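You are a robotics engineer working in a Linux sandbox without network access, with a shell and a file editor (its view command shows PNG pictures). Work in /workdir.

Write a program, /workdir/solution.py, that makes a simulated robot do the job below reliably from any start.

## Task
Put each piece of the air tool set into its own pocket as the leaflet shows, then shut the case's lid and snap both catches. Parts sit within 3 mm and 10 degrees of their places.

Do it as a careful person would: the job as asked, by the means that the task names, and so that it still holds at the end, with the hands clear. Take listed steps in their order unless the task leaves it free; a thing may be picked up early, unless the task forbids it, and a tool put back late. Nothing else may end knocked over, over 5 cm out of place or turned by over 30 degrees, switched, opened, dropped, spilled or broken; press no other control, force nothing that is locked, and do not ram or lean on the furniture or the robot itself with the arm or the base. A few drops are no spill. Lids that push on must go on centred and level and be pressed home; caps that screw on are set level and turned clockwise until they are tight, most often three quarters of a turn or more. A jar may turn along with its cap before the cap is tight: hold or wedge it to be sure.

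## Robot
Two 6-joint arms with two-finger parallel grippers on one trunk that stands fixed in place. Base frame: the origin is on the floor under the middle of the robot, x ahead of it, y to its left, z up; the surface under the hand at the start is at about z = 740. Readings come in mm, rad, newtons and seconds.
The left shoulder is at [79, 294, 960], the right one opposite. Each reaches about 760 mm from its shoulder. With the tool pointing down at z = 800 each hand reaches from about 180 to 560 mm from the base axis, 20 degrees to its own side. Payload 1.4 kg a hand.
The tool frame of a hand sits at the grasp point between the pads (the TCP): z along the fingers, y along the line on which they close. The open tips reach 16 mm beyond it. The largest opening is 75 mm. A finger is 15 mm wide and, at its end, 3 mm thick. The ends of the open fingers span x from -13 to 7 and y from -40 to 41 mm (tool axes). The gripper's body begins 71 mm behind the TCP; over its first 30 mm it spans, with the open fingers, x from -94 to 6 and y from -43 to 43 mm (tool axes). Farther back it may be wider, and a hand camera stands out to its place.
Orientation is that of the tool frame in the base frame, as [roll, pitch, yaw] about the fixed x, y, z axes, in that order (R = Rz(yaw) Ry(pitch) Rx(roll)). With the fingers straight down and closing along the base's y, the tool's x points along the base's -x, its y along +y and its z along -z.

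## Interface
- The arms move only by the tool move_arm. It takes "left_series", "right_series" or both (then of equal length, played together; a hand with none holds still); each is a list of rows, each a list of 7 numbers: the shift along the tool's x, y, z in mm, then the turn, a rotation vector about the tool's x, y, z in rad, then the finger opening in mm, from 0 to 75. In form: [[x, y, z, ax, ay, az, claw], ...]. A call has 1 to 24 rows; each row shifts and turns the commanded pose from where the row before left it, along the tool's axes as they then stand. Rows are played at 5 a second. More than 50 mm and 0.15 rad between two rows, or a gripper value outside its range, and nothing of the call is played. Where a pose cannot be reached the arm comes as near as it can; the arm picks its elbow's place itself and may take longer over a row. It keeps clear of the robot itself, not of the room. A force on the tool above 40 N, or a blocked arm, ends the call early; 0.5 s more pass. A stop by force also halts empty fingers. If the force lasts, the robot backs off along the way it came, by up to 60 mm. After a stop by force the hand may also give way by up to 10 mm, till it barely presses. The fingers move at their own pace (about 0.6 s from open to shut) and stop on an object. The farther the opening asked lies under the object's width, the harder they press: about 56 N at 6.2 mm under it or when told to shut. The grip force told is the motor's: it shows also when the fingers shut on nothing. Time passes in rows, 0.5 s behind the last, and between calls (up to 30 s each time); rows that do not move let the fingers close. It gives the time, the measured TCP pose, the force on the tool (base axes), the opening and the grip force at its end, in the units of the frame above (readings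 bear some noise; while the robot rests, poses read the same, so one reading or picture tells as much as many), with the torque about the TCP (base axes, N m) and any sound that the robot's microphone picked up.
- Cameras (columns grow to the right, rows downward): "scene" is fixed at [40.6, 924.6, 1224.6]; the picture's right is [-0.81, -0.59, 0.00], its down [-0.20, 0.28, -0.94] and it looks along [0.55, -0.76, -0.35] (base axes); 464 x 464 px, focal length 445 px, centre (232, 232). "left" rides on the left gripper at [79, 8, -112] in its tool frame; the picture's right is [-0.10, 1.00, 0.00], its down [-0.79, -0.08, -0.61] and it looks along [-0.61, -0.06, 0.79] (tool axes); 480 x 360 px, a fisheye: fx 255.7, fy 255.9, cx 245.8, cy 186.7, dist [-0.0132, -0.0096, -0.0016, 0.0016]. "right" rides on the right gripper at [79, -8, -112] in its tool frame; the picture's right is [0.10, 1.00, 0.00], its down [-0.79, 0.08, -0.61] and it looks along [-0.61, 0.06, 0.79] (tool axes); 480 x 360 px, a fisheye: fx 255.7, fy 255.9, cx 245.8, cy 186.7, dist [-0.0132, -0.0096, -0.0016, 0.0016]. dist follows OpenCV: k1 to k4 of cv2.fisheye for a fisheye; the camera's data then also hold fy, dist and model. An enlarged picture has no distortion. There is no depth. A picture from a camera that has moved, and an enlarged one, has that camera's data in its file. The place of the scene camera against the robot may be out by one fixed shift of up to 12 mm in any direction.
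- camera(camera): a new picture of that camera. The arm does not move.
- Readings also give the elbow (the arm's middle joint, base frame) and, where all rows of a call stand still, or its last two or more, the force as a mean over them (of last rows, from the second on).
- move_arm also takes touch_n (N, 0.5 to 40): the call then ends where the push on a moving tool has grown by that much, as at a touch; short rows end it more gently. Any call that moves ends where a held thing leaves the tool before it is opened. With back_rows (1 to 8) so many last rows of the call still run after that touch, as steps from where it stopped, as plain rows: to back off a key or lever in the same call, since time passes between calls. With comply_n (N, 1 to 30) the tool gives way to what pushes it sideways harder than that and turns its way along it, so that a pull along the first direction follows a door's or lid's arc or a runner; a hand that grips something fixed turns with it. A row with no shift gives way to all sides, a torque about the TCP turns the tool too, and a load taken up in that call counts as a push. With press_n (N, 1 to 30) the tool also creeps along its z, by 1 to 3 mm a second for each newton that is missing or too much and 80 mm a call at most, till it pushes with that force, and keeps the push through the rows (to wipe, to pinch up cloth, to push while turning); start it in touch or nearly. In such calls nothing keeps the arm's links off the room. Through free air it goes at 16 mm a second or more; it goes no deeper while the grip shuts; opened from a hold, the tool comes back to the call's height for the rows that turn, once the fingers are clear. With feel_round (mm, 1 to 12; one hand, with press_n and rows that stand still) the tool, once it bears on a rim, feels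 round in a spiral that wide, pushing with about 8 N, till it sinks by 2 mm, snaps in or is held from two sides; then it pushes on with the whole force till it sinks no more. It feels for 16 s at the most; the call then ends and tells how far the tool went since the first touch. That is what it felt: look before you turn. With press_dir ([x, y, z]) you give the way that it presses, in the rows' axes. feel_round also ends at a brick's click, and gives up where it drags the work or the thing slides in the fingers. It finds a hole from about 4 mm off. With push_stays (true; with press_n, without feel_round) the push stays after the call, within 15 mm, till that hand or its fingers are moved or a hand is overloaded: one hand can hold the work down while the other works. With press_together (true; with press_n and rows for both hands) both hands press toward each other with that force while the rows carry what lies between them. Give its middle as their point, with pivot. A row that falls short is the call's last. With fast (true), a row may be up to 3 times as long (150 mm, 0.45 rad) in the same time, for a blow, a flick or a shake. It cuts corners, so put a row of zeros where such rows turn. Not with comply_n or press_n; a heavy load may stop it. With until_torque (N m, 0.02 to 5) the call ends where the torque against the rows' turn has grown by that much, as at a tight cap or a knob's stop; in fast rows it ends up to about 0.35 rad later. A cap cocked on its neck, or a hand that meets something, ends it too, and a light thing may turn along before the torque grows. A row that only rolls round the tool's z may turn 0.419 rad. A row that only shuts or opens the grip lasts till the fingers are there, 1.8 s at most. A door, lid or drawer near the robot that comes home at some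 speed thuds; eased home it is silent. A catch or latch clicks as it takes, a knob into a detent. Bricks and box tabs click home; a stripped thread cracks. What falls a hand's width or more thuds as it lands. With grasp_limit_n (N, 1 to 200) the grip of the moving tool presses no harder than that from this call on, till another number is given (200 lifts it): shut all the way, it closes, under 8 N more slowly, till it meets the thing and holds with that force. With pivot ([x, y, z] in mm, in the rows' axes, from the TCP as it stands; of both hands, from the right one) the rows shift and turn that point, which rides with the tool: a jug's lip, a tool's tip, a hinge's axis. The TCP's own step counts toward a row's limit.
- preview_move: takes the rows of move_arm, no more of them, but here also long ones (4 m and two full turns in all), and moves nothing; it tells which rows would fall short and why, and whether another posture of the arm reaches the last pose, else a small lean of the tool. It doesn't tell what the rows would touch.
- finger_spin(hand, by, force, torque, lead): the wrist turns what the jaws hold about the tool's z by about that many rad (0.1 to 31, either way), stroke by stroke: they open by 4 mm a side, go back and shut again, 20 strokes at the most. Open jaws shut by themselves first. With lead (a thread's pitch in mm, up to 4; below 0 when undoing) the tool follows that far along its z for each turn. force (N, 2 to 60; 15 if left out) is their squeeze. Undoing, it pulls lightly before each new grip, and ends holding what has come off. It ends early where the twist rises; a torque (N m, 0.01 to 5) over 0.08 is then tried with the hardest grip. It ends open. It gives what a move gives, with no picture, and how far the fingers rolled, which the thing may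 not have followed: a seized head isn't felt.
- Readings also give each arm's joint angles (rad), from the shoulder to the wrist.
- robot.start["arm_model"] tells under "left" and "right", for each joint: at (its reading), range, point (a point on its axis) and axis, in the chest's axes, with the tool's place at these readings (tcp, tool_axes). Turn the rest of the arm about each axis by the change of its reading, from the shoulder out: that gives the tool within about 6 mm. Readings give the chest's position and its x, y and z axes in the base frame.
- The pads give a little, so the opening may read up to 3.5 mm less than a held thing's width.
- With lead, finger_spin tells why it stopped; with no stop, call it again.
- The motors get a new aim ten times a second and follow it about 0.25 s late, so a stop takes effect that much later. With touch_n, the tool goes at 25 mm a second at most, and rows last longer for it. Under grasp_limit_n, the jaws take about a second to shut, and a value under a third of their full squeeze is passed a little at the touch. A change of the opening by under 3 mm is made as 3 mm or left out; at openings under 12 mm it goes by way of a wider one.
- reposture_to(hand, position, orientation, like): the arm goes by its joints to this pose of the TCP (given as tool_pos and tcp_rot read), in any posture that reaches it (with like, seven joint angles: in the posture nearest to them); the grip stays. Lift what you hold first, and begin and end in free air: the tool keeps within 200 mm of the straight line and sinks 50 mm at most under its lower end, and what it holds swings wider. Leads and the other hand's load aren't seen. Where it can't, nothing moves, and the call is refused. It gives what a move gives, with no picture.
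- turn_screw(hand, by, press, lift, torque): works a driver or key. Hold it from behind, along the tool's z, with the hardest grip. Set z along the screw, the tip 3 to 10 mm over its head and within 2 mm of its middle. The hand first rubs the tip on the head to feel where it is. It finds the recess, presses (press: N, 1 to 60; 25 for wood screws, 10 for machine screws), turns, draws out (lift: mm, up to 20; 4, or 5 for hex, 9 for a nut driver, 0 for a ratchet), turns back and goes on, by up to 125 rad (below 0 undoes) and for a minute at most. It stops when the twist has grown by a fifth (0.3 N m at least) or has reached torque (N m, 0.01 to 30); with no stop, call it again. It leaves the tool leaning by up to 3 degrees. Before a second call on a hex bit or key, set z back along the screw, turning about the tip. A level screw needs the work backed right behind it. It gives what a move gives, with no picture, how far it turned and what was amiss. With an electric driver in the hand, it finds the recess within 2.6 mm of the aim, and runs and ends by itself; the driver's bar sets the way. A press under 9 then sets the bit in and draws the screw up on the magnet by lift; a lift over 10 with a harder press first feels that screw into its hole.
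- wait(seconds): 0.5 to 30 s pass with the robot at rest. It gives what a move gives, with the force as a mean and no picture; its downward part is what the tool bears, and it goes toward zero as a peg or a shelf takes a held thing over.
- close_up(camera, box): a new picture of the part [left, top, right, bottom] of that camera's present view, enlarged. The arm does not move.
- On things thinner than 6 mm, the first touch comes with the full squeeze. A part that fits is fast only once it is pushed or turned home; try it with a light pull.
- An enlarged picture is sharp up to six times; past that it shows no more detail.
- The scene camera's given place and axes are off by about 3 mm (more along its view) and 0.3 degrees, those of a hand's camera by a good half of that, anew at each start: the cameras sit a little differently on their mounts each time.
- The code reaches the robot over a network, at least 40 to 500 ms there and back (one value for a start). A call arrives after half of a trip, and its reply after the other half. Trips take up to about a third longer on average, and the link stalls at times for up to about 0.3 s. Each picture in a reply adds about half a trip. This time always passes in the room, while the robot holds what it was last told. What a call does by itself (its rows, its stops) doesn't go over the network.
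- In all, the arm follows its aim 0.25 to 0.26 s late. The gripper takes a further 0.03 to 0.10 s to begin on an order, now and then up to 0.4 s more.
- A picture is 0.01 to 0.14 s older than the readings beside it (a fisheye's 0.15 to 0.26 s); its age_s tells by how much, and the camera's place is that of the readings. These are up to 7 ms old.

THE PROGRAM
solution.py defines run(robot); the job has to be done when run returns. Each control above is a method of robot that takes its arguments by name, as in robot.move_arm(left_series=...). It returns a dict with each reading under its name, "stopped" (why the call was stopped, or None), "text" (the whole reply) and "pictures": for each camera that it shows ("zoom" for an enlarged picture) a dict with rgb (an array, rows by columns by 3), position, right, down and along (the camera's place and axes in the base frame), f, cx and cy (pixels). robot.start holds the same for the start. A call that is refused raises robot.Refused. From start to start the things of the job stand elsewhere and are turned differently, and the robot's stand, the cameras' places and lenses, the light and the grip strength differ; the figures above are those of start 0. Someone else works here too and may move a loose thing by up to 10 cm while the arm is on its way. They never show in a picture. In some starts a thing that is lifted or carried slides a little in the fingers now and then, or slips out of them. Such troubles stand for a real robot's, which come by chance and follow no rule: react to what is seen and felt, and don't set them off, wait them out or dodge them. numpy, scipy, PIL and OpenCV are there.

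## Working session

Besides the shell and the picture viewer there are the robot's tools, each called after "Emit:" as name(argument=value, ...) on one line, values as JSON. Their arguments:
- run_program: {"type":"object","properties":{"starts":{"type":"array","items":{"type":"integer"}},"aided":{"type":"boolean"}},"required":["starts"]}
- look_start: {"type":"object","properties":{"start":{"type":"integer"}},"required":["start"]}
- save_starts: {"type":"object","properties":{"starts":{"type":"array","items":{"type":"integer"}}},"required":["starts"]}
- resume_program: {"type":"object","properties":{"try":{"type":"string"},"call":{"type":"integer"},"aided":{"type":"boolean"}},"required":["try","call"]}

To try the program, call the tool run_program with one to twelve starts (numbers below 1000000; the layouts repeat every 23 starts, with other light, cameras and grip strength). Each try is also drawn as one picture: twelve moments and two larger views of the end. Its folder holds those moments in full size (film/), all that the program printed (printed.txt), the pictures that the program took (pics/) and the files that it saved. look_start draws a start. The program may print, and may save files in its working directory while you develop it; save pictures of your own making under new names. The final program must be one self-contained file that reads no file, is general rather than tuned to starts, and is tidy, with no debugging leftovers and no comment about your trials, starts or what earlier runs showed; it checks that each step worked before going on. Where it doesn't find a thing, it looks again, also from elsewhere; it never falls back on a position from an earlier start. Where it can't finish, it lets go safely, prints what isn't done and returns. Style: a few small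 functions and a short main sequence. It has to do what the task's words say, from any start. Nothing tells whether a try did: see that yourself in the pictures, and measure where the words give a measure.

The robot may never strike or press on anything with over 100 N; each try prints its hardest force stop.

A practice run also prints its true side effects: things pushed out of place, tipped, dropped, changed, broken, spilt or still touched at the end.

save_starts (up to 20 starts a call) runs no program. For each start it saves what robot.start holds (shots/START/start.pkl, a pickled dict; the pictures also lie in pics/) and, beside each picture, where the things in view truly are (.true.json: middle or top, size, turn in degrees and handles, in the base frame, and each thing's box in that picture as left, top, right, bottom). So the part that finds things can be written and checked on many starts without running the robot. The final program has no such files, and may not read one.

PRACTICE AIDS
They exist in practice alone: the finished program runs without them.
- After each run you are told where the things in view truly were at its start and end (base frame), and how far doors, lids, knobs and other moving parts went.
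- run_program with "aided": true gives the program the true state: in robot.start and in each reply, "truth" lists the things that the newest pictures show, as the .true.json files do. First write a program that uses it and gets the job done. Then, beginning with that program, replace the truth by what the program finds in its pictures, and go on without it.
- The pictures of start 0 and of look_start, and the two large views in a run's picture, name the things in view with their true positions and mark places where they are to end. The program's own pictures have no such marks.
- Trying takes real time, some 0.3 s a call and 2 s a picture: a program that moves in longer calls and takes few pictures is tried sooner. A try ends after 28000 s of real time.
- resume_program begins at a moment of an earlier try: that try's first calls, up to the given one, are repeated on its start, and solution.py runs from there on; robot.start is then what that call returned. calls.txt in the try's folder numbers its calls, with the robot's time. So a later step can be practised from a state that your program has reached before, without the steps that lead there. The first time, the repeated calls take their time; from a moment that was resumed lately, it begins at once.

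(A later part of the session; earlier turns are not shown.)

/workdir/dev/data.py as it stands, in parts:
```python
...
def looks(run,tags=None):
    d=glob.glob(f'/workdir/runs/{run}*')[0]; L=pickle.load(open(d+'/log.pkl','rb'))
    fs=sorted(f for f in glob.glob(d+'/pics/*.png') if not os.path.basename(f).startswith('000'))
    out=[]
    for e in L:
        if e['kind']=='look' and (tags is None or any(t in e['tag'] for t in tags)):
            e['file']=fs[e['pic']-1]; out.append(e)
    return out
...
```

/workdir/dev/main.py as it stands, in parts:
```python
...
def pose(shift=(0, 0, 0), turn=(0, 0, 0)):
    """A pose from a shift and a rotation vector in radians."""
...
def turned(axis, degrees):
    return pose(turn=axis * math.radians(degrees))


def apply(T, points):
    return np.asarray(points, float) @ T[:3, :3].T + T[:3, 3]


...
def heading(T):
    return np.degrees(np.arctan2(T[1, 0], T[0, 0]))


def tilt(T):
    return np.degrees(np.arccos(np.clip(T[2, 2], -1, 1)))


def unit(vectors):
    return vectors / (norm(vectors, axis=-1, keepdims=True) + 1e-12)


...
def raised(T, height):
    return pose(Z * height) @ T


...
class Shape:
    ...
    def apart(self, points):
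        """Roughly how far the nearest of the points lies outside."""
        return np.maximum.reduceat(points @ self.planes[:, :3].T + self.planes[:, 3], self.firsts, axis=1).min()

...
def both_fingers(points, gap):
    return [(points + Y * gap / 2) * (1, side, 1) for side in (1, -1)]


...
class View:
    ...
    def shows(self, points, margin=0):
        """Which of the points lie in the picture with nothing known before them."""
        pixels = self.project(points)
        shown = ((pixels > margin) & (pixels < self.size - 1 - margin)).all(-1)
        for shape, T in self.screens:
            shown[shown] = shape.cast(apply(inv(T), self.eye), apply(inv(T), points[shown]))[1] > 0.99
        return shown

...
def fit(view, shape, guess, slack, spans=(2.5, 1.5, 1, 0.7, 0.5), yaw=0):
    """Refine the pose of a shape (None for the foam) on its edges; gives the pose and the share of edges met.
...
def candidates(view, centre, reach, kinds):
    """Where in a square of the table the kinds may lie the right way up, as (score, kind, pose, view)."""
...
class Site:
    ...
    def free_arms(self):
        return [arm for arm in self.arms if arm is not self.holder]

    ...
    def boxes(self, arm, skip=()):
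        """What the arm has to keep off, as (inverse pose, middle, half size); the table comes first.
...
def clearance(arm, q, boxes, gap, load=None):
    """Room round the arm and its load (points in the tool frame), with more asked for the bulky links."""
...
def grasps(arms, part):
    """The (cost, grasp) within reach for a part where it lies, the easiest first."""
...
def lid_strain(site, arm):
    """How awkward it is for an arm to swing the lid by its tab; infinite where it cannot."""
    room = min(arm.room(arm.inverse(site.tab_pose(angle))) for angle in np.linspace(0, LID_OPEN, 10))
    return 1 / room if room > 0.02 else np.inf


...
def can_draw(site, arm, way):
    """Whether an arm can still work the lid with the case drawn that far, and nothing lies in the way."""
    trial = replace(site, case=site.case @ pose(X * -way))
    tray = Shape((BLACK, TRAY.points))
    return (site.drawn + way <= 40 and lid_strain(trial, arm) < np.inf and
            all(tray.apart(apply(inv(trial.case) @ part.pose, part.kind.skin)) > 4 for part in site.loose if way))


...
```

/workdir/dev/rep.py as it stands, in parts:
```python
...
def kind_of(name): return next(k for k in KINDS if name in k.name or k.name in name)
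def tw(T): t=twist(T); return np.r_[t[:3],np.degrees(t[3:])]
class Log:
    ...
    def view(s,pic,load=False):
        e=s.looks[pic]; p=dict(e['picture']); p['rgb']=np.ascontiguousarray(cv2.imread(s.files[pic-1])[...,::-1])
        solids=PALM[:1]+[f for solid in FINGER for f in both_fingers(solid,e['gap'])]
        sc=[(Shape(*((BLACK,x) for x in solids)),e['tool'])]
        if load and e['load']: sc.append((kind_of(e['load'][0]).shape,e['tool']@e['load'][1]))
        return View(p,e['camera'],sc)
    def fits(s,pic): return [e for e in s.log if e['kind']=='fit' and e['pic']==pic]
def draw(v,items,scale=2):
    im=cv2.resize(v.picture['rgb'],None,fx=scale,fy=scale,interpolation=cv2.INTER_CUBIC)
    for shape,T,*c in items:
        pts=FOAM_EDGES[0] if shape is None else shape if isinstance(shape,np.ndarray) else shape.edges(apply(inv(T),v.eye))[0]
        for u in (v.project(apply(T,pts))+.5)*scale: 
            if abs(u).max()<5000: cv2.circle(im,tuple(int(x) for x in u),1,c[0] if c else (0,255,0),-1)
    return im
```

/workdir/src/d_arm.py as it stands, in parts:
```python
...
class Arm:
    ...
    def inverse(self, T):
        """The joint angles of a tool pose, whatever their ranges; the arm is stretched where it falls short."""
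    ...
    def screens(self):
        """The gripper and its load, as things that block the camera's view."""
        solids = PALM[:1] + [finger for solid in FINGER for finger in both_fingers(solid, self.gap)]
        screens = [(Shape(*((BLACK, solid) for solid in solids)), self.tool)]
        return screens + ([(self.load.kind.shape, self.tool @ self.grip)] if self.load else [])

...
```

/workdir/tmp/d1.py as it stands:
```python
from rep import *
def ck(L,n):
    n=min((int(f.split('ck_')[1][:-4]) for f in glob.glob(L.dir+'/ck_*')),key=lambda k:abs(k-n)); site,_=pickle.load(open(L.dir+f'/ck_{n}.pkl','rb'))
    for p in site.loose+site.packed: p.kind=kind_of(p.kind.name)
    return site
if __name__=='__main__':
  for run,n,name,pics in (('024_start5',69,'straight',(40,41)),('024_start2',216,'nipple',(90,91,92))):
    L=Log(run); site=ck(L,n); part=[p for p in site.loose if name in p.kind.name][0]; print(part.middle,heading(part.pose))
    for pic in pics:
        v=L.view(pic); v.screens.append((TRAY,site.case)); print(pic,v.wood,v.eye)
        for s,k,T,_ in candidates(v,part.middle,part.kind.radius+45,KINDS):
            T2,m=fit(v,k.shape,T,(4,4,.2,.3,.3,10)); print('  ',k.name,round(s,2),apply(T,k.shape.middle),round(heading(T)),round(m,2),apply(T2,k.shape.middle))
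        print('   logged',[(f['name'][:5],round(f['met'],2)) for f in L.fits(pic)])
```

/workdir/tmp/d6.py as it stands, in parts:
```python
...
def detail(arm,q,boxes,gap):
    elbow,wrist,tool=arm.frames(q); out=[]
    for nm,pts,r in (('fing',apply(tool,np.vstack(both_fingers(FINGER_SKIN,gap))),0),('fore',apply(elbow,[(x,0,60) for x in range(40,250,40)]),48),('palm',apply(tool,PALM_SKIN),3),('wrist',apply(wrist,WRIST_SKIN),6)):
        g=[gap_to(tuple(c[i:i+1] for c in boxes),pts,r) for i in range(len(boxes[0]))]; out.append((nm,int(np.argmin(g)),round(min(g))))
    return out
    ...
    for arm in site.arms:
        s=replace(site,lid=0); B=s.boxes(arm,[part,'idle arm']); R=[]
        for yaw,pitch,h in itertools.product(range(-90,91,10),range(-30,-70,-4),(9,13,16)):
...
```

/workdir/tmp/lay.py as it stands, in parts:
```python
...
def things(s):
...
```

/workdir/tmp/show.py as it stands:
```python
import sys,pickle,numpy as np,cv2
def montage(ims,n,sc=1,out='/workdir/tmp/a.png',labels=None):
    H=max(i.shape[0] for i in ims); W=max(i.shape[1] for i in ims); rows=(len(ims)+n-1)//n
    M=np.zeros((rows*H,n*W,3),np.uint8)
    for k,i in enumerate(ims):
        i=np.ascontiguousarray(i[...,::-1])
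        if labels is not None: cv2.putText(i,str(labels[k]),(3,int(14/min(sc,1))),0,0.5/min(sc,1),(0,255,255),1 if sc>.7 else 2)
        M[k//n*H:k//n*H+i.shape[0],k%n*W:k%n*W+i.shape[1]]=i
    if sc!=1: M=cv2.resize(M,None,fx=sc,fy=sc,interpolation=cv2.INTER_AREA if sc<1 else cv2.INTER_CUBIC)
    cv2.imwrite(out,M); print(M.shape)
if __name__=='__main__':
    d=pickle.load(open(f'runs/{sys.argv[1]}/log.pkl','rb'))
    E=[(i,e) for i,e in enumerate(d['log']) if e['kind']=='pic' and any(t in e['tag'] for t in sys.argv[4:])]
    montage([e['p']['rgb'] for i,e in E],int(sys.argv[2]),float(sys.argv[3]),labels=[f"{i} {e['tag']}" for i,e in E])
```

Emit:
run_program(starts=[1,16,22,19,12,21], aided=true)

```text
start 1: the program ran to its end; ended at 1291 s after 535 calls; force stops 0; side effects: kit lid is still touched; picture: runs/029_start1/film.png
truly, at the start (base frame, mm): blow gun middle [652.0, 335.0, 751.0], turned 128.0 degrees; dial gauge middle [663.0, -10.0, 752.0], turned -78.0 degrees; thread tape roll middle [521.0, -217.0, 749.0], turned -163.0 degrees; tire chuck middle [369.0, 268.0, 749.0], turned -107.0 degrees; quick coupler middle [625.0, -122.0, 762.0], turned 101.0 degrees; hex reducer middle [561.0, -404.0, 755.0], turned -12.0 degrees; quick coupler middle [622.0, -395.0, 762.0], turned -26.0 degrees; hex reducer middle [346.0, -238.0, 755.0], turned 37.0 degrees; steel nipple middle [605.0, -195.0, 760.0], turned -5.0 degrees; steel nipple middle [354.0, 47.0, 760.0], turned 75.0 degrees; steel nipple middle [373.0, -100.0, 760.0], turned -105.0 degrees; tee connector middle [652.0, 494.0, 748.0], turned -143.0 degrees; elbow connector middle [446.0, 402.0, 748.0], turned -1.0 degrees; straight connector middle [492.0, 334.0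, 748.0], turned -88.0 degrees; left case catch middle [396.0, 135.0, 757.0], turned to 60.0 degrees (shut 0.0, open 60.0); air tool case middle [502.0, 50.0, 752.0], turned -90.0 degrees
truly, at the end (base frame, mm): blow gun middle [535.0, 114.0, 766.0], turned -90.0 degrees; dial gauge middle [663.0, -10.0, 752.0], turned -78.0 degrees; thread tape roll middle [550.0, -53.0, 767.0], turned -139.0 degrees; tire chuck middle [443.0, 122.0, 768.0], turned -90.0 degrees; quick coupler middle [625.0, -122.0, 762.0], turned 101.0 degrees; hex reducer middle [561.0, -404.0, 755.0], turned -12.0 degrees; quick coupler middle [622.0, -395.0, 762.0], turned -26.0 degrees; hex reducer middle [346.0, -238.0, 755.0], turned 37.0 degrees; steel nipple middle [460.0, 47.0, 774.0], turned 28.0 degrees; steel nipple middle [480.0, 16.0, 774.0], turned 30.0 degrees; steel nipple middle [442.0, 18.0, 774.0], turned -91.0 degrees; tee connector middle [523.0, 91.0, 767.0], turned -91.0 degrees; elbow connector middle [479.0, 85.0, 767.0], turned -91.0 degrees; straight connector middle [476.0, 149.0, 768.0], turned -90.0 degrees; clear case lid middle [512.0, 49.0, 814.0], turned to 14.5 degrees (shut 0.0, open 108.0); left case catch middle [397.0, 135.0, 757.0], turned to 60.0 degrees (shut 0.0, open 60.0)
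truly, parts that move: left case catch turns from 0 (shut) to 60 (open) degrees: 60 at the start, 60 to 60 on the way, 60 at the end; right case catch turns from 0 (shut) to 60 (open) degrees: 60 at the start, 60 to 60 on the way, 60 at the end; clear case lid turns from 0 (shut) to 108 (open) degrees: 108 at the start, 12.9 to 108 on the way, 14.5 at the end
>> Setback: the jaws missed the blow gun.
>> Setback: the right hand finds no place to look from.
>> Setback: the right hand finds no place to look from.
>> Setback: the right hand finds no place to look from.
>> Setback: the right hand finds no place to look from.
>> Setback: the right hand finds no place to look from.
>> Setback: the right hand finds no place to look from.
main.Trouble: too many setbacks
real 871.78 cpu 167.73 calls 535 pics 243

start 16: the program ran to its end; ended at 702 s after 325 calls; force stops 0; side effects: kit lid is still touched; picture: runs/029_start16/film.png
truly, at the start (base frame, mm): blow gun middle [447.0, 197.0, 751.0], turned -3.0 degrees; dial gauge middle [460.0, -558.0, 752.0], turned 124.0 degrees; thread tape roll middle [312.0, -264.0, 749.0], turned -40.0 degrees; tire chuck middle [310.0, 255.0, 749.0], turned -83.0 degrees; quick coupler middle [368.0, -403.0, 762.0], turned 86.0 degrees; hex reducer middle [405.0, -248.0, 755.0], turned -69.0 degrees; quick coupler middle [255.0, -507.0, 762.0], turned 24.0 degrees; hex reducer middle [471.0, -296.0, 755.0], turned 158.0 degrees; steel nipple middle [260.0, -189.0, 760.0], turned 35.0 degrees; steel nipple middle [243.0, -343.0, 760.0], turned 51.0 degrees; steel nipple middle [460.0, -468.0, 760.0], turned -52.0 degrees; tee connector middle [634.0, 265.0, 748.0], turned 165.0 degrees; elbow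 connector middle [550.0, -98.0, 748.0], turned -101.0 degrees; straight connector middle [262.0, 162.0, 748.0], turned 177.0 degrees; left case catch middle [296.0, 35.0, 757.0], turned to 60.0 degrees (shut 0.0, open 60.0); right case catch middle [296.0, -135.0, 757.0], turned to 60.0 degrees (shut 0.0, open 60.0)
truly, at the end (base frame, mm): blow gun middle [447.0, 197.0, 751.0], turned -3.0 degrees; dial gauge middle [460.0, -558.0, 752.0], turned 124.0 degrees; thread tape roll middle [312.0, -264.0, 749.0], turned -40.0 degrees; tire chuck middle [310.0, 255.0, 749.0], turned -83.0 degrees; quick coupler middle [368.0, -403.0, 762.0], turned 86.0 degrees; hex reducer middle [405.0, -248.0, 755.0], turned -69.0 degrees; quick coupler middle [255.0, -507.0, 762.0], turned 24.0 degrees; hex reducer middle [471.0, -296.0, 755.0], turned 158.0 degrees; steel nipple middle [260.0, -189.0, 760.0], turned 35.0 degrees; steel nipple middle [243.0, -343.0, 760.0], turned 51.0 degrees; steel nipple middle [460.0, -468.0, 760.0], turned -52.0 degrees; tee connector middle [634.0, 265.0, 748.0], turned 165.0 degrees; elbow connector middle [550.0, -98.0, 748.0], turned -101.0 degrees; straight connector middle [374.0, 49.0, 768.0], turned 89.0 degrees; clear case lid middle [412.0, -49.0, 814.0], turned to 14.7 degrees (shut 0.0, open 108.0); left case catch middle [296.0, 35.0, 757.0], turned to 60.0 degrees (shut 0.0, open 60.0)
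truly, parts that move: left case catch turns from 0 (shut) to 60 (open) degrees: 60 at the start, 60 to 60 on the way, 60 at the end; right case catch turns from 0 (shut) to 60 (open) degrees: 60 at the start, 60 to 60 on the way, 60 at the end; clear case lid turns from 0 (shut) to 108 (open) degrees: 108 at the start, 14.5 to 108 on the way, 14.7 at the end
>> Setback: the left hand finds no place to look from.
>> Setback: the left hand finds no place to look from.
>> Setback: the left hand finds no place to look from.
>> Setback: the left hand finds no place to look from.
>> Setback: the left hand finds no place to look from.
>> Setback: the left hand finds no place to look from.
main.Trouble: too many setbacks
real 621.63 cpu 190.01 calls 325 pics 165

start 22: the program ran to its end; ended at 1529 s after 682 calls; force stops 0; side effects: none; picture: runs/029_start22/film.png
truly, at the start (base frame, mm): blow gun middle [663.0, 315.0, 751.0], turned 158.0 degrees; dial gauge middle [501.0, -312.0, 752.0], turned 102.0 degrees; thread tape roll middle [664.0, -25.0, 749.0], turned -159.0 degrees; tire chuck middle [523.0, 381.0, 749.0], turned -121.0 degrees; quick coupler middle [406.0, -107.0, 762.0], turned 148.0 degrees; hex reducer middle [332.0, -6.0, 755.0], turned -163.0 degrees; quick coupler middle [543.0, -226.0, 762.0], turned 49.0 degrees; hex reducer middle [368.0, -238.0, 755.0], turned -14.0 degrees; steel nipple middle [432.0, -227.0, 760.0], turned -26.0 degrees; steel nipple middle [598.0, -149.0, 760.0], turned 96.0 degrees; steel nipple middle [651.0, -228.0, 760.0], turned -100.0 degrees; tee connector middle [590.0, 603.0, 748.0], turned 69.0 degrees; elbow connector middle [448.0, 491.0, 748.0], turned 33.0 degrees; straight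 connector middle [622.0, 466.0, 748.0], turned 75.0 degrees; left case catch middle [396.0, 185.0, 757.0], turned to 60.0 degrees (shut 0.0, open 60.0); right case catch middle [396.0, 15.0, 757.0], turned to 60.0 degrees (shut 0.0, open 60.0)
truly, at the end (base frame, mm): blow gun middle [523.0, 164.0, 766.0], turned -92.0 degrees; dial gauge middle [529.0, 63.0, 766.0], turned -89.0 degrees; thread tape roll middle [538.0, -3.0, 767.0], turned -139.0 degrees; tire chuck middle [433.0, 175.0, 768.0], turned -91.0 degrees; quick coupler middle [432.0, -12.0, 770.0], turned 148.0 degrees; hex reducer middle [480.0, 29.0, 772.0], turned 150.0 degrees; quick coupler middle [480.0, -13.0, 770.0], turned 88.0 degrees; hex reducer middle [433.0, 29.0, 772.0], turned 30.0 degrees; steel nipple middle [430.0, 68.0, 774.0], turned -31.0 degrees; steel nipple middle [449.0, 98.0, 774.0], turned 151.0 degrees; steel nipple middle [467.0, 67.0, 774.0], turned -30.0 degrees; tee connector middle [513.0, 140.0, 767.0], turned -90.0 degrees; elbow connector middle [469.0, 138.0, 767.0], turned -90.0 degrees; straight connector middle [465.0, 199.0, 767.0], turned 90.0 degrees; left case catch middle [398.0, 186.0, 764.0], turned to -0.0 degrees (shut 0.0, open 60.0)
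truly, parts that move: left case catch turns from 0 (shut) to 60 (open) degrees: 60 at the start, -0 to 60 on the way, -0 at the end; right case catch turns from 0 (shut) to 60 (open) degrees: 60 at the start, 0 to 60 on the way, 0 at the end; clear case lid turns from 0 (shut) to 108 (open) degrees: 108 at the start, -0 to 108 on the way, -0 at the end
>> Setback: the jaws missed the blow gun.
>> Setback: the blow gun slipped out of the jaws.
>> Setback: the blow gun does not go into its pocket.
real 1157.27 cpu 213.03 calls 682 pics 269

start 19: the program ran to its end; ended at 497 s after 242 calls; force stops 0; side effects: none; picture: runs/029_start19/film.png
truly, at the start (base frame, mm): blow gun middle [671.0, 312.0, 751.0], turned -102.0 degrees; dial gauge middle [727.0, -107.0, 752.0], turned -19.0 degrees; thread tape roll middle [599.0, -257.0, 749.0], turned 152.0 degrees; tire chuck middle [465.0, 335.0, 749.0], turned -99.0 degrees; quick coupler middle [428.0, -299.0, 762.0], turned 84.0 degrees; hex reducer middle [421.0, 12.0, 755.0], turned -112.0 degrees; quick coupler middle [492.0, -426.0, 762.0], turned 145.0 degrees; hex reducer middle [482.0, -290.0, 755.0], turned -138.0 degrees; steel nipple middle [419.0, -175.0, 760.0], turned -147.0 degrees; steel nipple middle [676.0, -189.0, 760.0], turned 16.0 degrees; steel nipple middle [580.0, -365.0, 760.0], turned -3.0 degrees; tee connector middle [442.0, 203.0, 748.0], turned -112.0 degrees; elbow connector middle [526.0, 299.0, 748.0], turned -150.0 degrees; straight connector middle [567.0, 374.0, 748.0], turned 86.0 degrees; right case catch middle [446.0, -85.0, 757.0], turned to 60.0 degrees (shut 0.0, open 60.0)
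truly, at the end (base frame, mm): blow gun middle [585.0, 63.0, 766.0], turned -90.0 degrees; dial gauge middle [727.0, -107.0, 752.0], turned -19.0 degrees; thread tape roll middle [600.0, -102.0, 767.0], turned 173.0 degrees; tire chuck middle [493.0, 73.0, 768.0], turned -90.0 degrees; quick coupler middle [428.0, -299.0, 762.0], turned 84.0 degrees; hex reducer middle [421.0, 12.0, 755.0], turned -112.0 degrees; quick coupler middle [492.0, -426.0, 762.0], turned 145.0 degrees; hex reducer middle [482.0, -290.0, 755.0], turned -138.0 degrees; steel nipple middle [491.0, -33.0, 774.0], turned -150.0 degrees; steel nipple middle [511.0, -2.0, 774.0], turned 27.0 degrees; steel nipple middle [529.0, -34.0, 774.0], turned 89.0 degrees; tee connector middle [573.0, 42.0, 767.0], turned -90.0 degrees; elbow connector middle [531.0, 35.0, 767.0], turned -90.0 degrees; straight connector middle [526.0, 97.0, 768.0], turned 90.0 degrees; right case catch middle [446.0, -85.0, 757.0], turned to 60.0 degrees (shut 0.0, open 60.0); air tool case middle [552.0, 0.0, 752.0], turned -90.0 degrees
truly, parts that move: right case catch turns from 0 (shut) to 60 (open) degrees: 60 at the start, 60 to 60 on the way, 60 at the end; left case catch turns from 0 (shut) to 60 (open) degrees: 60 at the start, 60 to 60 on the way, 60 at the end; clear case lid turns from 0 (shut) to 108 (open) degrees: 108 at the start, 108 to 108 on the way, 108 at the end
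>> Setback: no way to get at the dial gauge.
>> Setback: no way to get at the dial gauge.
>> Setback: no way to get at the dial gauge.
>> Setback: no way to get at the dial gauge.
>> Setback: no way to get at the dial gauge.
>> Setback: no way to get at the dial gauge.
main.Trouble: too many setbacks
real 441.13 cpu 113.55 calls 242 pics 105

start 12: the program ran to its end; ended at 1041 s after 479 calls; force stops 0; side effects: none; picture: runs/029_start12/film.png
truly, at the start (base frame, mm): blow gun middle [511.0, 217.0, 751.0], turned -151.0 degrees; dial gauge middle [742.0, -122.0, 752.0], turned 82.0 degrees; thread tape roll middle [342.0, -504.0, 749.0], turned 157.0 degrees; tire chuck middle [385.0, 225.0, 749.0], turned -103.0 degrees; quick coupler middle [422.0, -435.0, 762.0], turned -84.0 degrees; hex reducer middle [497.0, -315.0, 755.0], turned -156.0 degrees; quick coupler middle [507.0, -263.0, 762.0], turned -171.0 degrees; hex reducer middle [384.0, -294.0, 755.0], turned 48.0 degrees; steel nipple middle [307.0, -352.0, 760.0], turned -119.0 degrees; steel nipple middle [651.0, -386.0, 760.0], turned 53.0 degrees; steel nipple middle [625.0, -280.0, 760.0], turned 140.0 degrees; tee connector middle [480.0, 339.0, 748.0], turned 11.0 degrees; elbow connector middle [626.0, 128.0, 748.0], turned 31.0 degrees; straight connector middle [681.0, 43.0, 748.0], turned -22.0 degrees; left case catch middle [346.0, 35.0, 757.0], turned to 60.0 degrees (shut 0.0, open 60.0); air tool case middle [451.0, -50.0, 752.0], turned -90.0 degrees
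truly, at the end (base frame, mm): blow gun middle [484.0, 13.0, 766.0], turned -90.0 degrees; dial gauge middle [489.0, -89.0, 766.0], turned -90.0 degrees; thread tape roll middle [500.0, -151.0, 767.0], turned -64.0 degrees; tire chuck middle [391.0, 23.0, 768.0], turned -91.0 degrees; quick coupler middle [443.0, -161.0, 770.0], turned -64.0 degrees; hex reducer middle [442.0, -123.0, 772.0], turned -90.0 degrees; quick coupler middle [395.0, -162.0, 770.0], turned -152.0 degrees; hex reducer middle [396.0, -122.0, 772.0], turned 30.0 degrees; steel nipple middle [410.0, -53.0, 774.0], turned -30.0 degrees; steel nipple middle [429.0, -84.0, 774.0], turned 151.0 degrees; steel nipple middle [391.0, -83.0, 774.0], turned -150.0 degrees; tee connector middle [473.0, -9.0, 767.0], turned -90.0 degrees; elbow connector middle [429.0, -14.0, 767.0], turned -90.0 degrees; straight connector middle [425.0, 49.0, 768.0], turned -90.0 degrees
truly, parts that move: left case catch turns from 0 (shut) to 60 (open) degrees: 60 at the start, -0 to 60 on the way, -0 at the end; right case catch turns from 0 (shut) to 60 (open) degrees: 60 at the start, -0 to 60 on the way, -0 at the end; clear case lid turns from 0 (shut) to 108 (open) degrees: 108 at the start, -0 to 108 on the way, -0 at the end
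real 782.73 cpu 138.26 calls 479 pics 167

start 21: the program ran to its end; ended at 167 s after 77 calls; force stops 0; side effects: none; picture: runs/029_start21/film.png
truly, at the start (base frame, mm): blow gun middle [627.0, 319.0, 751.0], turned 39.0 degrees; dial gauge middle [564.0, -380.0, 752.0], turned 11.0 degrees; thread tape roll middle [502.0, -550.0, 749.0], turned -69.0 degrees; tire chuck middle [494.0, 192.0, 749.0], turned -128.0 degrees; quick coupler middle [760.0, -381.0, 762.0], turned 101.0 degrees; hex reducer middle [348.0, -230.0, 755.0], turned 43.0 degrees; quick coupler middle [373.0, -450.0, 762.0], turned 120.0 degrees; hex reducer middle [669.0, -199.0, 755.0], turned 35.0 degrees; steel nipple middle [399.0, -339.0, 760.0], turned -82.0 degrees; steel nipple middle [424.0, -414.0, 760.0], turned -174.0 degrees; steel nipple middle [693.0, -323.0, 760.0], turned -83.0 degrees; tee connector middle [405.0, 152.0, 748.0], turned 33.0 degrees; elbow connector middle [421.0, 289.0, 748.0], turned -1.0 degrees; straight connector middle [690.0, 82.0, 748.0], turned 96.0 degrees; left case catch middle [396.0, -15.0, 757.0], turned to 60.0 degrees (shut 0.0, open 60.0); air tool case middle [501.0, -100.0, 752.0], turned -90.0 degrees
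truly, at the end (base frame, mm): blow gun middle [627.0, 319.0, 751.0], turned 39.0 degrees; dial gauge middle [564.0, -380.0, 752.0], turned 11.0 degrees; thread tape roll middle [502.0, -550.0, 749.0], turned -69.0 degrees; tire chuck middle [494.0, 192.0, 749.0], turned -128.0 degrees; quick coupler middle [760.0, -381.0, 762.0], turned 101.0 degrees; hex reducer middle [348.0, -230.0, 755.0], turned 43.0 degrees; quick coupler middle [373.0, -450.0, 762.0], turned 120.0 degrees; hex reducer middle [669.0, -199.0, 755.0], turned 35.0 degrees; steel nipple middle [399.0, -339.0, 760.0], turned -82.0 degrees; steel nipple middle [424.0, -414.0, 760.0], turned -174.0 degrees; steel nipple middle [693.0, -323.0, 760.0], turned -83.0 degrees; tee connector middle [405.0, 152.0, 748.0], turned 33.0 degrees; elbow connector middle [421.0, 289.0, 748.0], turned -1.0 degrees; straight connector middle [690.0, 82.0, 748.0], turned 96.0 degrees; right case catch middle [396.0, -185.0, 757.0], turned to 60.0 degrees (shut 0.0, open 60.0); air tool case middle [501.0, -100.0, 752.0], turned -90.0 degrees
truly, parts that move: left case catch turns from 0 (shut) to 60 (open) degrees: 60 at the start, 60 to 60 on the way, 60 at the end; right case catch turns from 0 (shut) to 60 (open) degrees: 60 at the start, 60 to 60 on the way, 60 at the end; clear case lid turns from 0 (shut) to 108 (open) degrees: 108 at the start, 108 to 108 on the way, 108 at the end
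>> Setback: no way to get at the straight connector.
>> Setback: no way to get at the straight connector.
>> Setback: no way to get at the straight connector.
>> Setback: no way to get at the straight connector.
>> Setback: no way to get at the straight connector.
>> Setback: no way to get at the straight connector.
main.Trouble: too many setbacks
real 237.95 cpu 79.70 calls 77 pics 43
```

```bash
cd /workdir && cat > tmp/d10.py <<'E'
from d6 import *
for run,name,hi in (('029_start19','gauge',0),('029_start21','straight',None)):
  L=Log(run); site=ck(L,999); part=[p for p in site.loose if name in p.kind.name][0]; print(part.middle,heading(part.pose),site.case[:3,3],[lid_strain(site,a) for a in site.arms])
  for way in (0,35) if hi is not None else (0,):
    holder=site.arms[hi] if hi is not None else None
    s=replace(site,case=site.case@pose(X*-way),lid=2,holder=holder) if holder else site
    G=grasps(s.free_arms(),part); R=[]; print(way,holder and can_draw(site,holder,way),len(G))
    for c,g in G:
        arm=g.arm; B=s.boxes(arm,[part,'idle arm'])
        T=part.pose@g.hold; R.append((round(min(clearance(arm,arm.inverse(raised(T,up)),B,g.opening)-need for up,need in ((0,2),(12,4),(g.lift,8))),1),round(c),round(heading(T@turned(Z,180))),round(tilt(T))-180,detail(arm,arm.inverse(T),B,g.opening),round(part.kind.shape.apart(apply(g.hold, np.vstack(both_fingers(FINGER_SKIN, g.opening)))),1)))
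    R.sort(key=lambda r:-r[0]); print(*[str(r).replace('np.float64','') for r in R[:4]],sep='\n')
E
./py tmp/d10.py; ./n 029_start22 | grep -A14 "again.*blow" | grep -v "case met" | cut -c1-130 | head -50
```

```text
[ 727.3 -110.   752.1] 71.0162404423311 [559.5  -0.3 764. ] [np.float64(2.727103589300213), np.float64(2.6842623692138314)]
0 True 36
((-1.0), 11, 31, -55, [('fing', 10, 1), ('fore', 7, 78), ('palm', 10, 2), ('wrist', 10, 77)], (6.6))
((-6.0), 8, 31, -55, [('fing', 10, -4), ('fore', 7, 77), ('palm', 10, -3), ('wrist', 10, 72)], (6.6))
((-7.1), 12, 31, -60, [('fing', 10, -5), ('fore', 7, 80), ('palm', 10, -5), ('wrist', 10, 61)], (6.6))
((-7.1), 12, 41, -60, [('fing', 10, -5), ('fore', 7, 90), ('palm', 10, -5), ('wrist', 10, 66)], (6.5))
35 False 36
((4.7), 8, 31, -55, [('fing', 0, 11), ('fore', 7, 95), ('palm', 0, 9), ('wrist', 10, 73)], (6.6))
((4.7), 11, 31, -55, [('fing', 0, 16), ('fore', 7, 96), ('palm', 10, 10), ('wrist', 10, 78)], (6.6))
((-3.2), 12, 31, -60, [('fing', 0, 16), ('fore', 10, 87), ('palm', 0, -1), ('wrist', 10, 62)], (6.6))
((-3.2), 12, 41, -60, [('fing', 0, 16), ('fore', 10, 95), ('palm', 0, -1), ('wrist', 10, 67)], (6.5))
[703.8  70.1 748.2] 4.836178090123467 [ 506.6 -109.8  764. ] [inf, np.float64(2.080354256186006)]
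0 None 5
((-24.1), 9, 5, -60, [('fing', 6, -12), ('fore', 6, 96), ('palm', 6, -13), ('wrist', 6, 8)], (6.4))
((-24.3), 7, 5, -55, [('fing', 6, -11), ('fore', 6, 88), ('palm', 6, -13), ('wrist', 6, 3)], (6.4))
((-26.9), 11, 5, -65, [('fing', 6, -12), ('fore', 0, 99), ('palm', 0, -25), ('wrist', 6, 20)], (6.4))
((-27.4), 26, -63, -65, [('fing', 0, 6), ('fore', 0, 99), ('palm', 0, -25), ('wrist', 14, 87)], (1.3))
[176] again pic 73 blow gun (array([ 1.7, -3.6, -0.1]), 0)
[176] PICK blow gun left [656.3 315.6 750.9] z0 0.00 yaw -22 pitch -44 w 13.60 t 397.40
[182] >> Setback: the jaws missed the blow gun.
[185] RELOCATE pic 75 left met 0.99 [503.9 101.7] 0.19
[187] again pic 76 blow gun (array([ 6.4, -0.4, -0. ]), 1)
[187] PICK blow gun left [662.7 315.2 750.9] z0 0.00 yaw -21 pitch -50 w 13.60 t 422.80
[193] load pic 78 met 0.85 n 1 gap 12.80 grip [ 2.9 -0.1 -1.5 0.4 0.5 0.4]
[193] SET DOWN [518. 392.8] -60.00
[194] reply: stopped in row 6 (left hand): the held thing left the tool; the commanded pose is now the measured one ['stopped in r
[194] >> Setback: the blow gun slipped out of the jaws.
[197] RELOCATE pic 79 left met 0.99 [503.4 101.6] 0.13
[222] SURVEY pic 97 (-150,) {} missing []
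[225] again pic 98 blow gun (array([-1.4, 2.6, 0. ]), 0)
[225] PICK blow gun left [610.7 347.4 751. ] z0 0.00 yaw -11 pitch -28 w 13.60 t 497.70
[232] load pic 100 met 0.70 n 36 gap 12.80 grip [-4.7 0.1 -0.7 -0.3 -0.5 -0.5]
[232] SET DOWN [518. 392.8] -60.00
[234] load pic 101 met 0.72 n 36 gap 12.80 grip [-4.7 0.1 -0.7 -0.3 -0.5 -0.5]
[239] again pic 102 blow gun (array([-1.7, 4.1, 0. ]), 0)
[239] PICK blow gun left [502.4 419.1 751. ] z0 0.00 yaw -74 pitch -15 w 21.70 t 534.80
[246] load pic 104 met 0.76 n 1 gap 22.40 grip [ 1.4 -0.1 -2.2 0.2 1.4 -0.4]
[246] INSERT yaw -15 pitch -16 q [0.19, 0.87, 1.37, 0.61, 1.56, -0.06] z -6.39
[248] load pic 105 met 0.73 n 36 gap 22.40 grip [ 4. 1.2 -7.2 -0.7 4.1 -1.7]
[252] load pic 107 met 0.84 n 1 gap 22.40 grip [ 4. 1. -7.1 -0.1 3.6 -1.3]
[256] load pic 109 met 0.79 n 1 gap 22.40 grip [ 2.3 0.5 -4.9 -0.1 3.6 -1.3]
[260] load pic 111 met 0.81 n 1 gap 22.40 grip [ 4.1 1.2 -7.4 0.3 3.8 -1.3]
--
[313] again pic 135 blow gun (array([-1. , 0.8, 0.1]), 1)
[313] PICK blow gun left [503. 415.8 751.1] z0 0.00 yaw 16 pitch -15 w 21.70 t 684.90
[320] load pic 137 met 0.90 n 1 gap 22.40 grip [ 0.4 0.2 -0.6 -0.1 1.4 -0.5]
[320] INSERT yaw -15 pitch -16 q [0.19, 0.87, 1.38, 0.61, 1.55, -0.06] z -7.71
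[322] load pic 138 met 0.76 n 1 gap 22.40 grip [ 0.4 0.2 -0.6 -0.1 1.4 -0.5]
[326] load pic 140 met 0.74 n 36 gap 22.40 grip [-0.6 -0. -0.2 -0.3 2.1 -2.7]
[330] load pic 142 met 0.85 n 1 gap 22.40 grip [ 2.1 1. -4. -0.3 3.5 -2.5]
[334] load pic 144 met 0.82 n 1 gap 22.40 grip [ 2.5 1. -5.2 0.1 4.5 -1.2]
```

```bash
cd /workdir && W=160 ./n 029_start22 246 262; cat > tmp/d11.py <<'E'
from rep import *
L=Log('029_start22'); ims=[]
k=kind_of('gun')
for p in (74,78,104,105,107,109,137,142):
    v=L.view(p); F=[f for f in L.fits(p) if f['name']=='blow gun']; f=max(F,key=lambda f:f['met'])
    ims.append(cv2.resize(draw(v,[(k.shape,f['T'])],1),(340,340)))
montage(ims,4)
E
./py tmp/d11.py
```

```text
[246] load pic 104 met 0.76 n 1 gap 22.40 grip [ 1.4 -0.1 -2.2 0.2 1.4 -0.4]
[246] INSERT yaw -15 pitch -16 q [0.19, 0.87, 1.37, 0.61, 1.56, -0.06] z -6.39
[248] load pic 105 met 0.73 n 36 gap 22.40 grip [ 4. 1.2 -7.2 -0.7 4.1 -1.7]
[248] case met 0.91 miss [-4.2 4.2 25. 1. 2.7 1.3] z 18.62 znom 17.06 mid [27. 66.6 30.8] TRUE [34. 63. 26.] yaw -1 tilt 1 case [502.0, 10
[250] case met 0.91 miss [ 2.7 -1.1 9.6 -0.1 -0.7 -0.1] z 3.19 znom 1.99 mid [33.1 62.2 13.9] TRUE [41. 58. 10.] yaw -3 tilt 5 case [502.0, 10
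[252] load pic 107 met 0.84 n 1 gap 22.40 grip [ 4. 1. -7.1 -0.1 3.6 -1.3]
[252] case met 0.93 miss [-1.9 -0.9 18.8 -0.4 0.1 -0.8] z 12.39 znom 10.41 mid [28.7 62.7 23.5] TRUE [36. 59. 19.] yaw -3 tilt 4 case [502.0, 10
[254] case met 0.90 miss [ 3.1 0.4 9.7 -0. -1. 0.2] z 3.27 znom 1.37 mid [33.5 63.6 13.8] TRUE [41. 60. 9.] yaw -2 tilt 5 case [502.0, 10
[256] load pic 109 met 0.79 n 1 gap 22.40 grip [ 2.3 0.5 -4.9 -0.1 3.6 -1.3]
[256] case met 0.93 miss [ 0.6 0.1 16.2 0.2 0.3 0.2] z 9.82 znom 9.33 mid [31.3 63.3 21. ] TRUE [37. 61. 18.] yaw -2 tilt 3 case [502.0, 10
[258] case met 0.90 miss [ 2.7 0.2 8.2 -0.6 -1. 0.1] z 1.86 znom 1.46 mid [33.1 63.5 12.4] TRUE [39. 61. 9.] yaw -2 tilt 5 case [502.0, 10
[260] load pic 111 met 0.81 n 1 gap 22.40 grip [ 4.1 1.2 -7.4 0.3 3.8 -1.3]
[260] case met 0.91 miss [-3.9 2.7 19.1 -0.7 0.3 -0. ] z 12.71 znom 10.39 mid [26.8 66.1 23.9] TRUE [35. 62. 19.] yaw -2 tilt 4 case [502.0, 10
[262] case met 0.90 miss [ 1.2 1.5 9.5 -0.2 -1. -0.1] z 3.15 znom 0.91 mid [31.6 64.8 13.7] TRUE [40. 61. 9.] yaw -2 tilt 5 case [502.0, 10
(680, 1360, 3)
```

View /workdir/tmp/a.png

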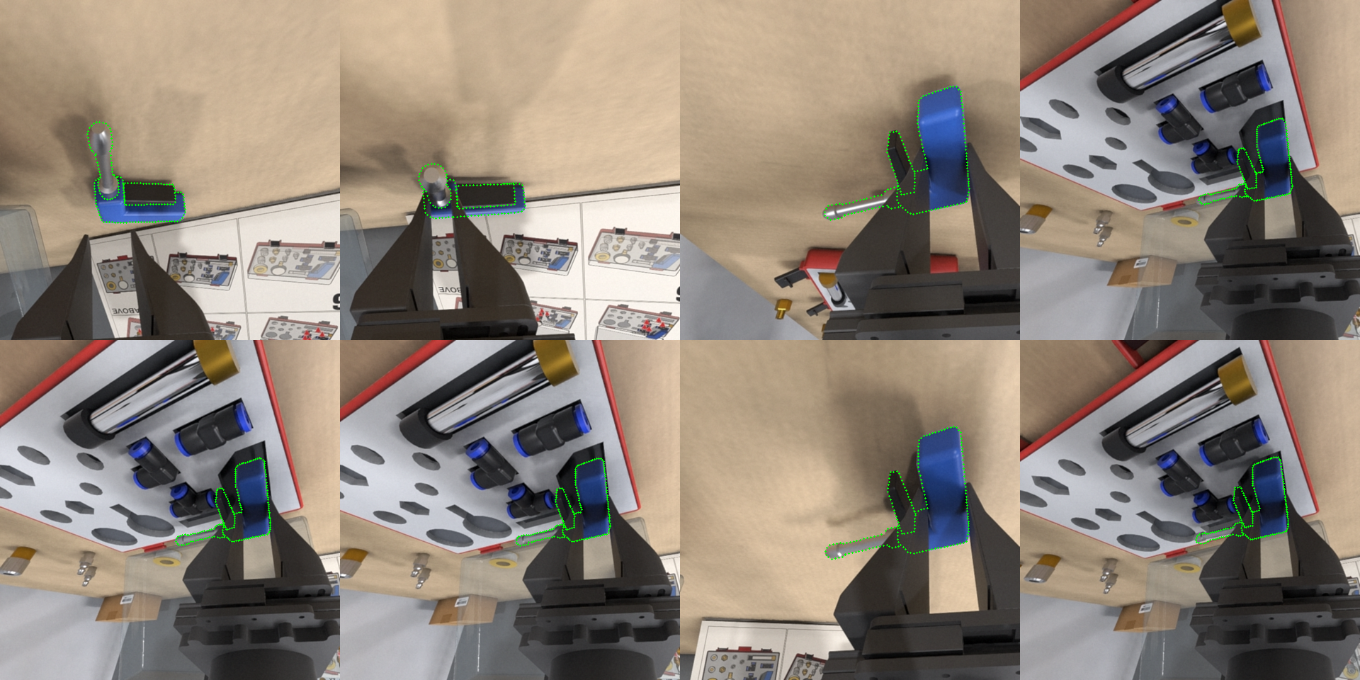

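```bash
cd /workdir && cat > tmp/d12.py <<'E'
from rep import *
for run in sys.argv[1:]:
    L=Log(run); prev=None; out=[]; quiet=[]
    for p,e in L.looks.items():
        if e['tag']!='see_load': continue
        k=kind_of(e['load'][0]); F=[f for f in L.fits(p) if f['name']==k.name and f['caller']=='see_load']
        first=L.looks[p-1]['load'] is None
        if first: continue
        f=max(F,key=lambda f:f['met']); v=L.view(p); T0=e['tool']@e['load'][1]
        m0=fit(v,k.shape,T0,(.15,.15,.15,.1,.1,.1),(1,.5))[1]
        old,new=(apply(T,k.skin)-v.eye for T in (T0,f['T'])); sh=np.mean(norm(np.cross(unit(old),new),axis=1)); d=apply(f['T'],k.shape.middle)-apply(T0,k.shape.middle)
        if sh>1: out.append(f"{p}:{k.name[:3]} {m0:.2f}>{f['met']:.2f} s{sh:.1f} d{d@unit(old.mean(0)):.1f} z{d[2]:.1f} r{norm(tw(inv(T0)@f['T'])[3:]):.0f}")
        else: quiet.append(m0)
    print(run,np.percentile(quiet,[0,10,50]).round(2).tolist(),len(quiet),' | '.join(out[:14]))
E
./py tmp/d12.py 025_start5 027_start1 027_start2 027_start4 027_start7 027_start22 029_start22 029_start1 029_start12 029_start19
```

```text
025_start5 [0.71, 0.79, 0.91] 18 79:blo 0.84>0.91 s1.4 d-0.3 z2.2 r4 | 85:blo 0.64>0.77 s1.4 d-6.4 z3.3 r2 | 87:blo 0.51>0.83 s2.1 d7.9 z-5.9 r1 | 103:ste 0.58>0.86 s1.3 d3.2 z-3.3 r3
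027_start1 [0.63, 0.69, 0.89] 12 63:tee 0.52>0.90 s1.3 d1.5 z-2.0 r2 | 106:blo 0.52>0.65 s1.4 d1.0 z-1.6 r1 | 108:blo 0.55>0.70 s1.4 d1.2 z0.0 r1 | 110:blo 0.45>0.64 s3.6 d-1.0 z-1.9 r3
027_start2 [0.69, 0.76, 0.88] 17 
027_start4 [0.54, 0.58, 0.92] 22 
027_start7 [0.79, 0.81, 0.92] 23 
027_start22 [0.66, 0.8, 0.88] 12 
029_start22 [0.59, 0.7, 0.87] 47 105:blo 0.72>0.73 s1.7 d-4.8 z2.8 r3 | 107:blo 0.67>0.84 s1.1 d-3.0 z2.0 r1 | 111:blo 0.77>0.81 s1.0 d-5.4 z3.2 r1 | 115:blo 0.71>0.76 s1.0 d-3.8 z2.2 r1 | 119:blo 0.73>0.81 s1.2 d-3.6 z1.9 r2 | 125:blo 0.64>0.76 s1.3 d-2.0 z1.6 r2 | 127:blo 0.59>0.76 s1.4 d-4.0 z2.0 r1 | 134:blo 0.45>0.86 s1.4 d-3.7 z1.1 r3 | 140:blo 0.79>0.74 s2.1 d0.8 z0.5 r2 | 142:blo 0.73>0.85 s1.3 d-6.8 z3.6 r1 | 144:blo 0.61>0.82 s1.6 d-4.6 z2.3 r2 | 153:blo 0.65>0.82 s1.1 d-3.9 z1.9 r2 | 157:blo 0.72>0.83 s1.1 d-3.9 z1.7 r2 | 211:dia 0.66>0.80 s1.1 d2.1 z-0.9 r4
029_start1 [0.69, 0.79, 0.92] 15 63:tee 0.43>0.93 s1.3 d1.7 z-2.2 r2 | 80:blo 0.29>0.80 s2.7 d-1.1 z0.4 r5 | 85:blo 0.54>0.62 s3.4 d-1.0 z-1.8 r3 | 87:blo 0.53>0.66 s2.2 d1.7 z-2.3 r2 | 103:ste 0.60>0.86 s1.1 d3.6 z-3.1 r3
029_start12 [0.71, 0.86, 0.93] 25 129:dia 0.57>0.93 s1.7 d6.2 z-1.0 r5
029_start19 [0.75, 0.87, 0.92] 10 63:tir 0.88>1.00 s1.3 d1.8 z-2.3 r0
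```

```bash
cd /workdir && cat > tmp/d13.py <<'E'
from d1 import *
from lay import things
def unveil(v,gain):
    small=cv2.resize(v.picture['rgb'],None,fx=.25,fy=.25,interpolation=cv2.INTER_AREA)
    bg=cv2.resize(cv2.medianBlur(small,21),tuple(v.size)).astype(np.float32)
    v.rgb=np.clip(v.wood*(1+gain*(v.rgb/(bg+1)-1)),0,255).astype(np.float32)
ims=[]
for run,name in (('029_start16','elbow'),('029_start1','gauge'),('027_start16','elbow'),('029_start19','gauge'),('029_start22','tape'),('029_start21','reducer'),('029_start12','straight'),('027_start2','nipple')):
    L=Log(run); s=int(run.split('start')[1]); site=ck(L,69); k=kind_of(name)
    t=min((t for t in things(s) if name in t['name']),key=lambda t:norm(np.array(t['centre'])-apply(site.case,(170,0,0)))); P=np.array(t['centre'])
    pics=[p for p,e in L.looks.items() if e['tag']=='look_at_table'][:19]; out=[]
    for p in pics:
        v=L.view(p); v.screens.append((TRAY,site.case))
        if not v.shows(P[None],25)[0]: continue
        o=[]
        for gain in (0,1.6,2.2):
            v=L.view(p); v.screens.append((TRAY,site.case))
            if gain: unveil(v,gain)
            c=[(sc,fit(v,k.shape,T,(5,5,2,.3,.3,10))[1],norm(apply(T,k.shape.middle)-P)) for sc,_,T,_ in candidates(v,apply(site.case,(190,0,-14)),150,[k])]
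            good=max([x for x in c if x[2]<35],default=(0,0,0)); bad=max([x[0]+x[1] for x in c if x[2]>=35],default=0)
            o.append(f'{good[0]:.2f}+{good[1]:.2f}/{bad:.2f}')
        out.append(f'{p}: '+' '.join(o))
        if len(ims)<4 and p in (25,26,35,36): ims.append(cv2.resize(v.rgb.astype(np.uint8),(340,340)))
    print(run,name,' | '.join(out))
montage(ims,4)
E
./py tmp/d13.py
```

```text
029_start16 elbow 25: 0.00+0.00/0.00 0.55+0.77/0.00 0.60+0.66/0.00 | 34: 0.00+0.00/0.00 0.56+0.77/0.00 0.52+0.79/0.00 | 37: 0.00+0.00/0.00 0.44+0.88/0.00 0.65+0.94/0.00
029_start1 gauge 25: 0.00+0.00/0.00 0.00+0.00/1.58 0.00+0.00/1.36 | 28: 0.00+0.00/0.00 0.00+0.00/1.63 0.00+0.00/1.53 | 34: 0.00+0.00/0.00 0.00+0.00/1.45 0.40+0.78/0.00 | 37: 0.00+0.00/0.00 0.66+0.86/0.00 0.59+0.84/0.00
027_start16 elbow 25: 0.00+0.00/0.00 0.56+0.74/0.00 0.61+0.61/0.00 | 31: 0.00+0.00/0.00 0.00+0.00/0.00 0.00+0.00/0.00 | 35: 0.00+0.00/0.00 0.56+0.77/0.00 0.53+0.79/0.00 | 38: 0.00+0.00/0.00 0.43+0.89/0.00 0.65+0.95/0.00
029_start19 gauge 25: 0.00+0.00/0.00 0.77+0.84/0.00 0.62+0.72/0.00 | 28: 0.00+0.00/0.00 0.80+0.79/0.00 0.68+0.90/0.00 | 37: 0.63+0.76/0.00 0.77+0.79/0.00 0.64+0.71/0.00
029_start22 tape 24: 0.42+0.65/0.00 0.72+0.76/0.00 0.78+0.73/0.00 | 27: 0.52+0.77/0.00 0.72+0.95/0.00 0.78+0.94/0.00 | 33: 0.49+0.50/0.00 0.68+0.72/0.00 0.64+0.63/0.00 | 36: 0.54+0.79/0.00 0.72+0.80/0.00 0.64+0.65/0.00
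029_start21 reducer 24: 0.32+0.94/0.00 0.64+0.94/0.00 0.76+0.85/0.00 | 34: 0.00+0.00/0.00 0.63+0.88/0.00 0.69+0.80/0.00 | 36: 0.45+0.78/0.00 0.77+0.89/0.00 0.83+0.85/0.00 | 37: 0.00+0.00/0.00 0.76+0.85/0.00 0.83+0.85/0.00
029_start12 straight 25: 0.72+0.46/0.00 0.73+0.54/0.98 0.80+0.56/0.77 | 28: 0.78+0.65/0.00 0.82+0.61/0.70 0.84+0.63/0.74 | 34: 0.00+0.00/0.00 0.76+0.79/0.00 0.67+0.62/0.00 | 37: 0.00+0.00/0.00 0.72+0.86/0.00 0.56+0.58/0.00 | 41: 0.62+0.93/0.00 0.57+0.90/0.81 0.64+0.89/0.79
027_start2 nipple 25: 0.48+0.75/0.00 0.51+0.81/0.63 0.63+0.80/0.72 | 28: 0.42+0.72/0.00 0.60+0.80/0.00 0.61+0.80/0.76 | 31: 0.49+0.82/0.00 0.53+0.80/0.00 0.49+0.84/0.00 | 35: 0.33+0.72/0.00 0.47+0.67/0.82 0.49+0.63/0.90 | 38: 0.40+0.78/0.00 0.43+0.86/0.00 0.45+0.83/0.00
(340, 1360, 3)
```

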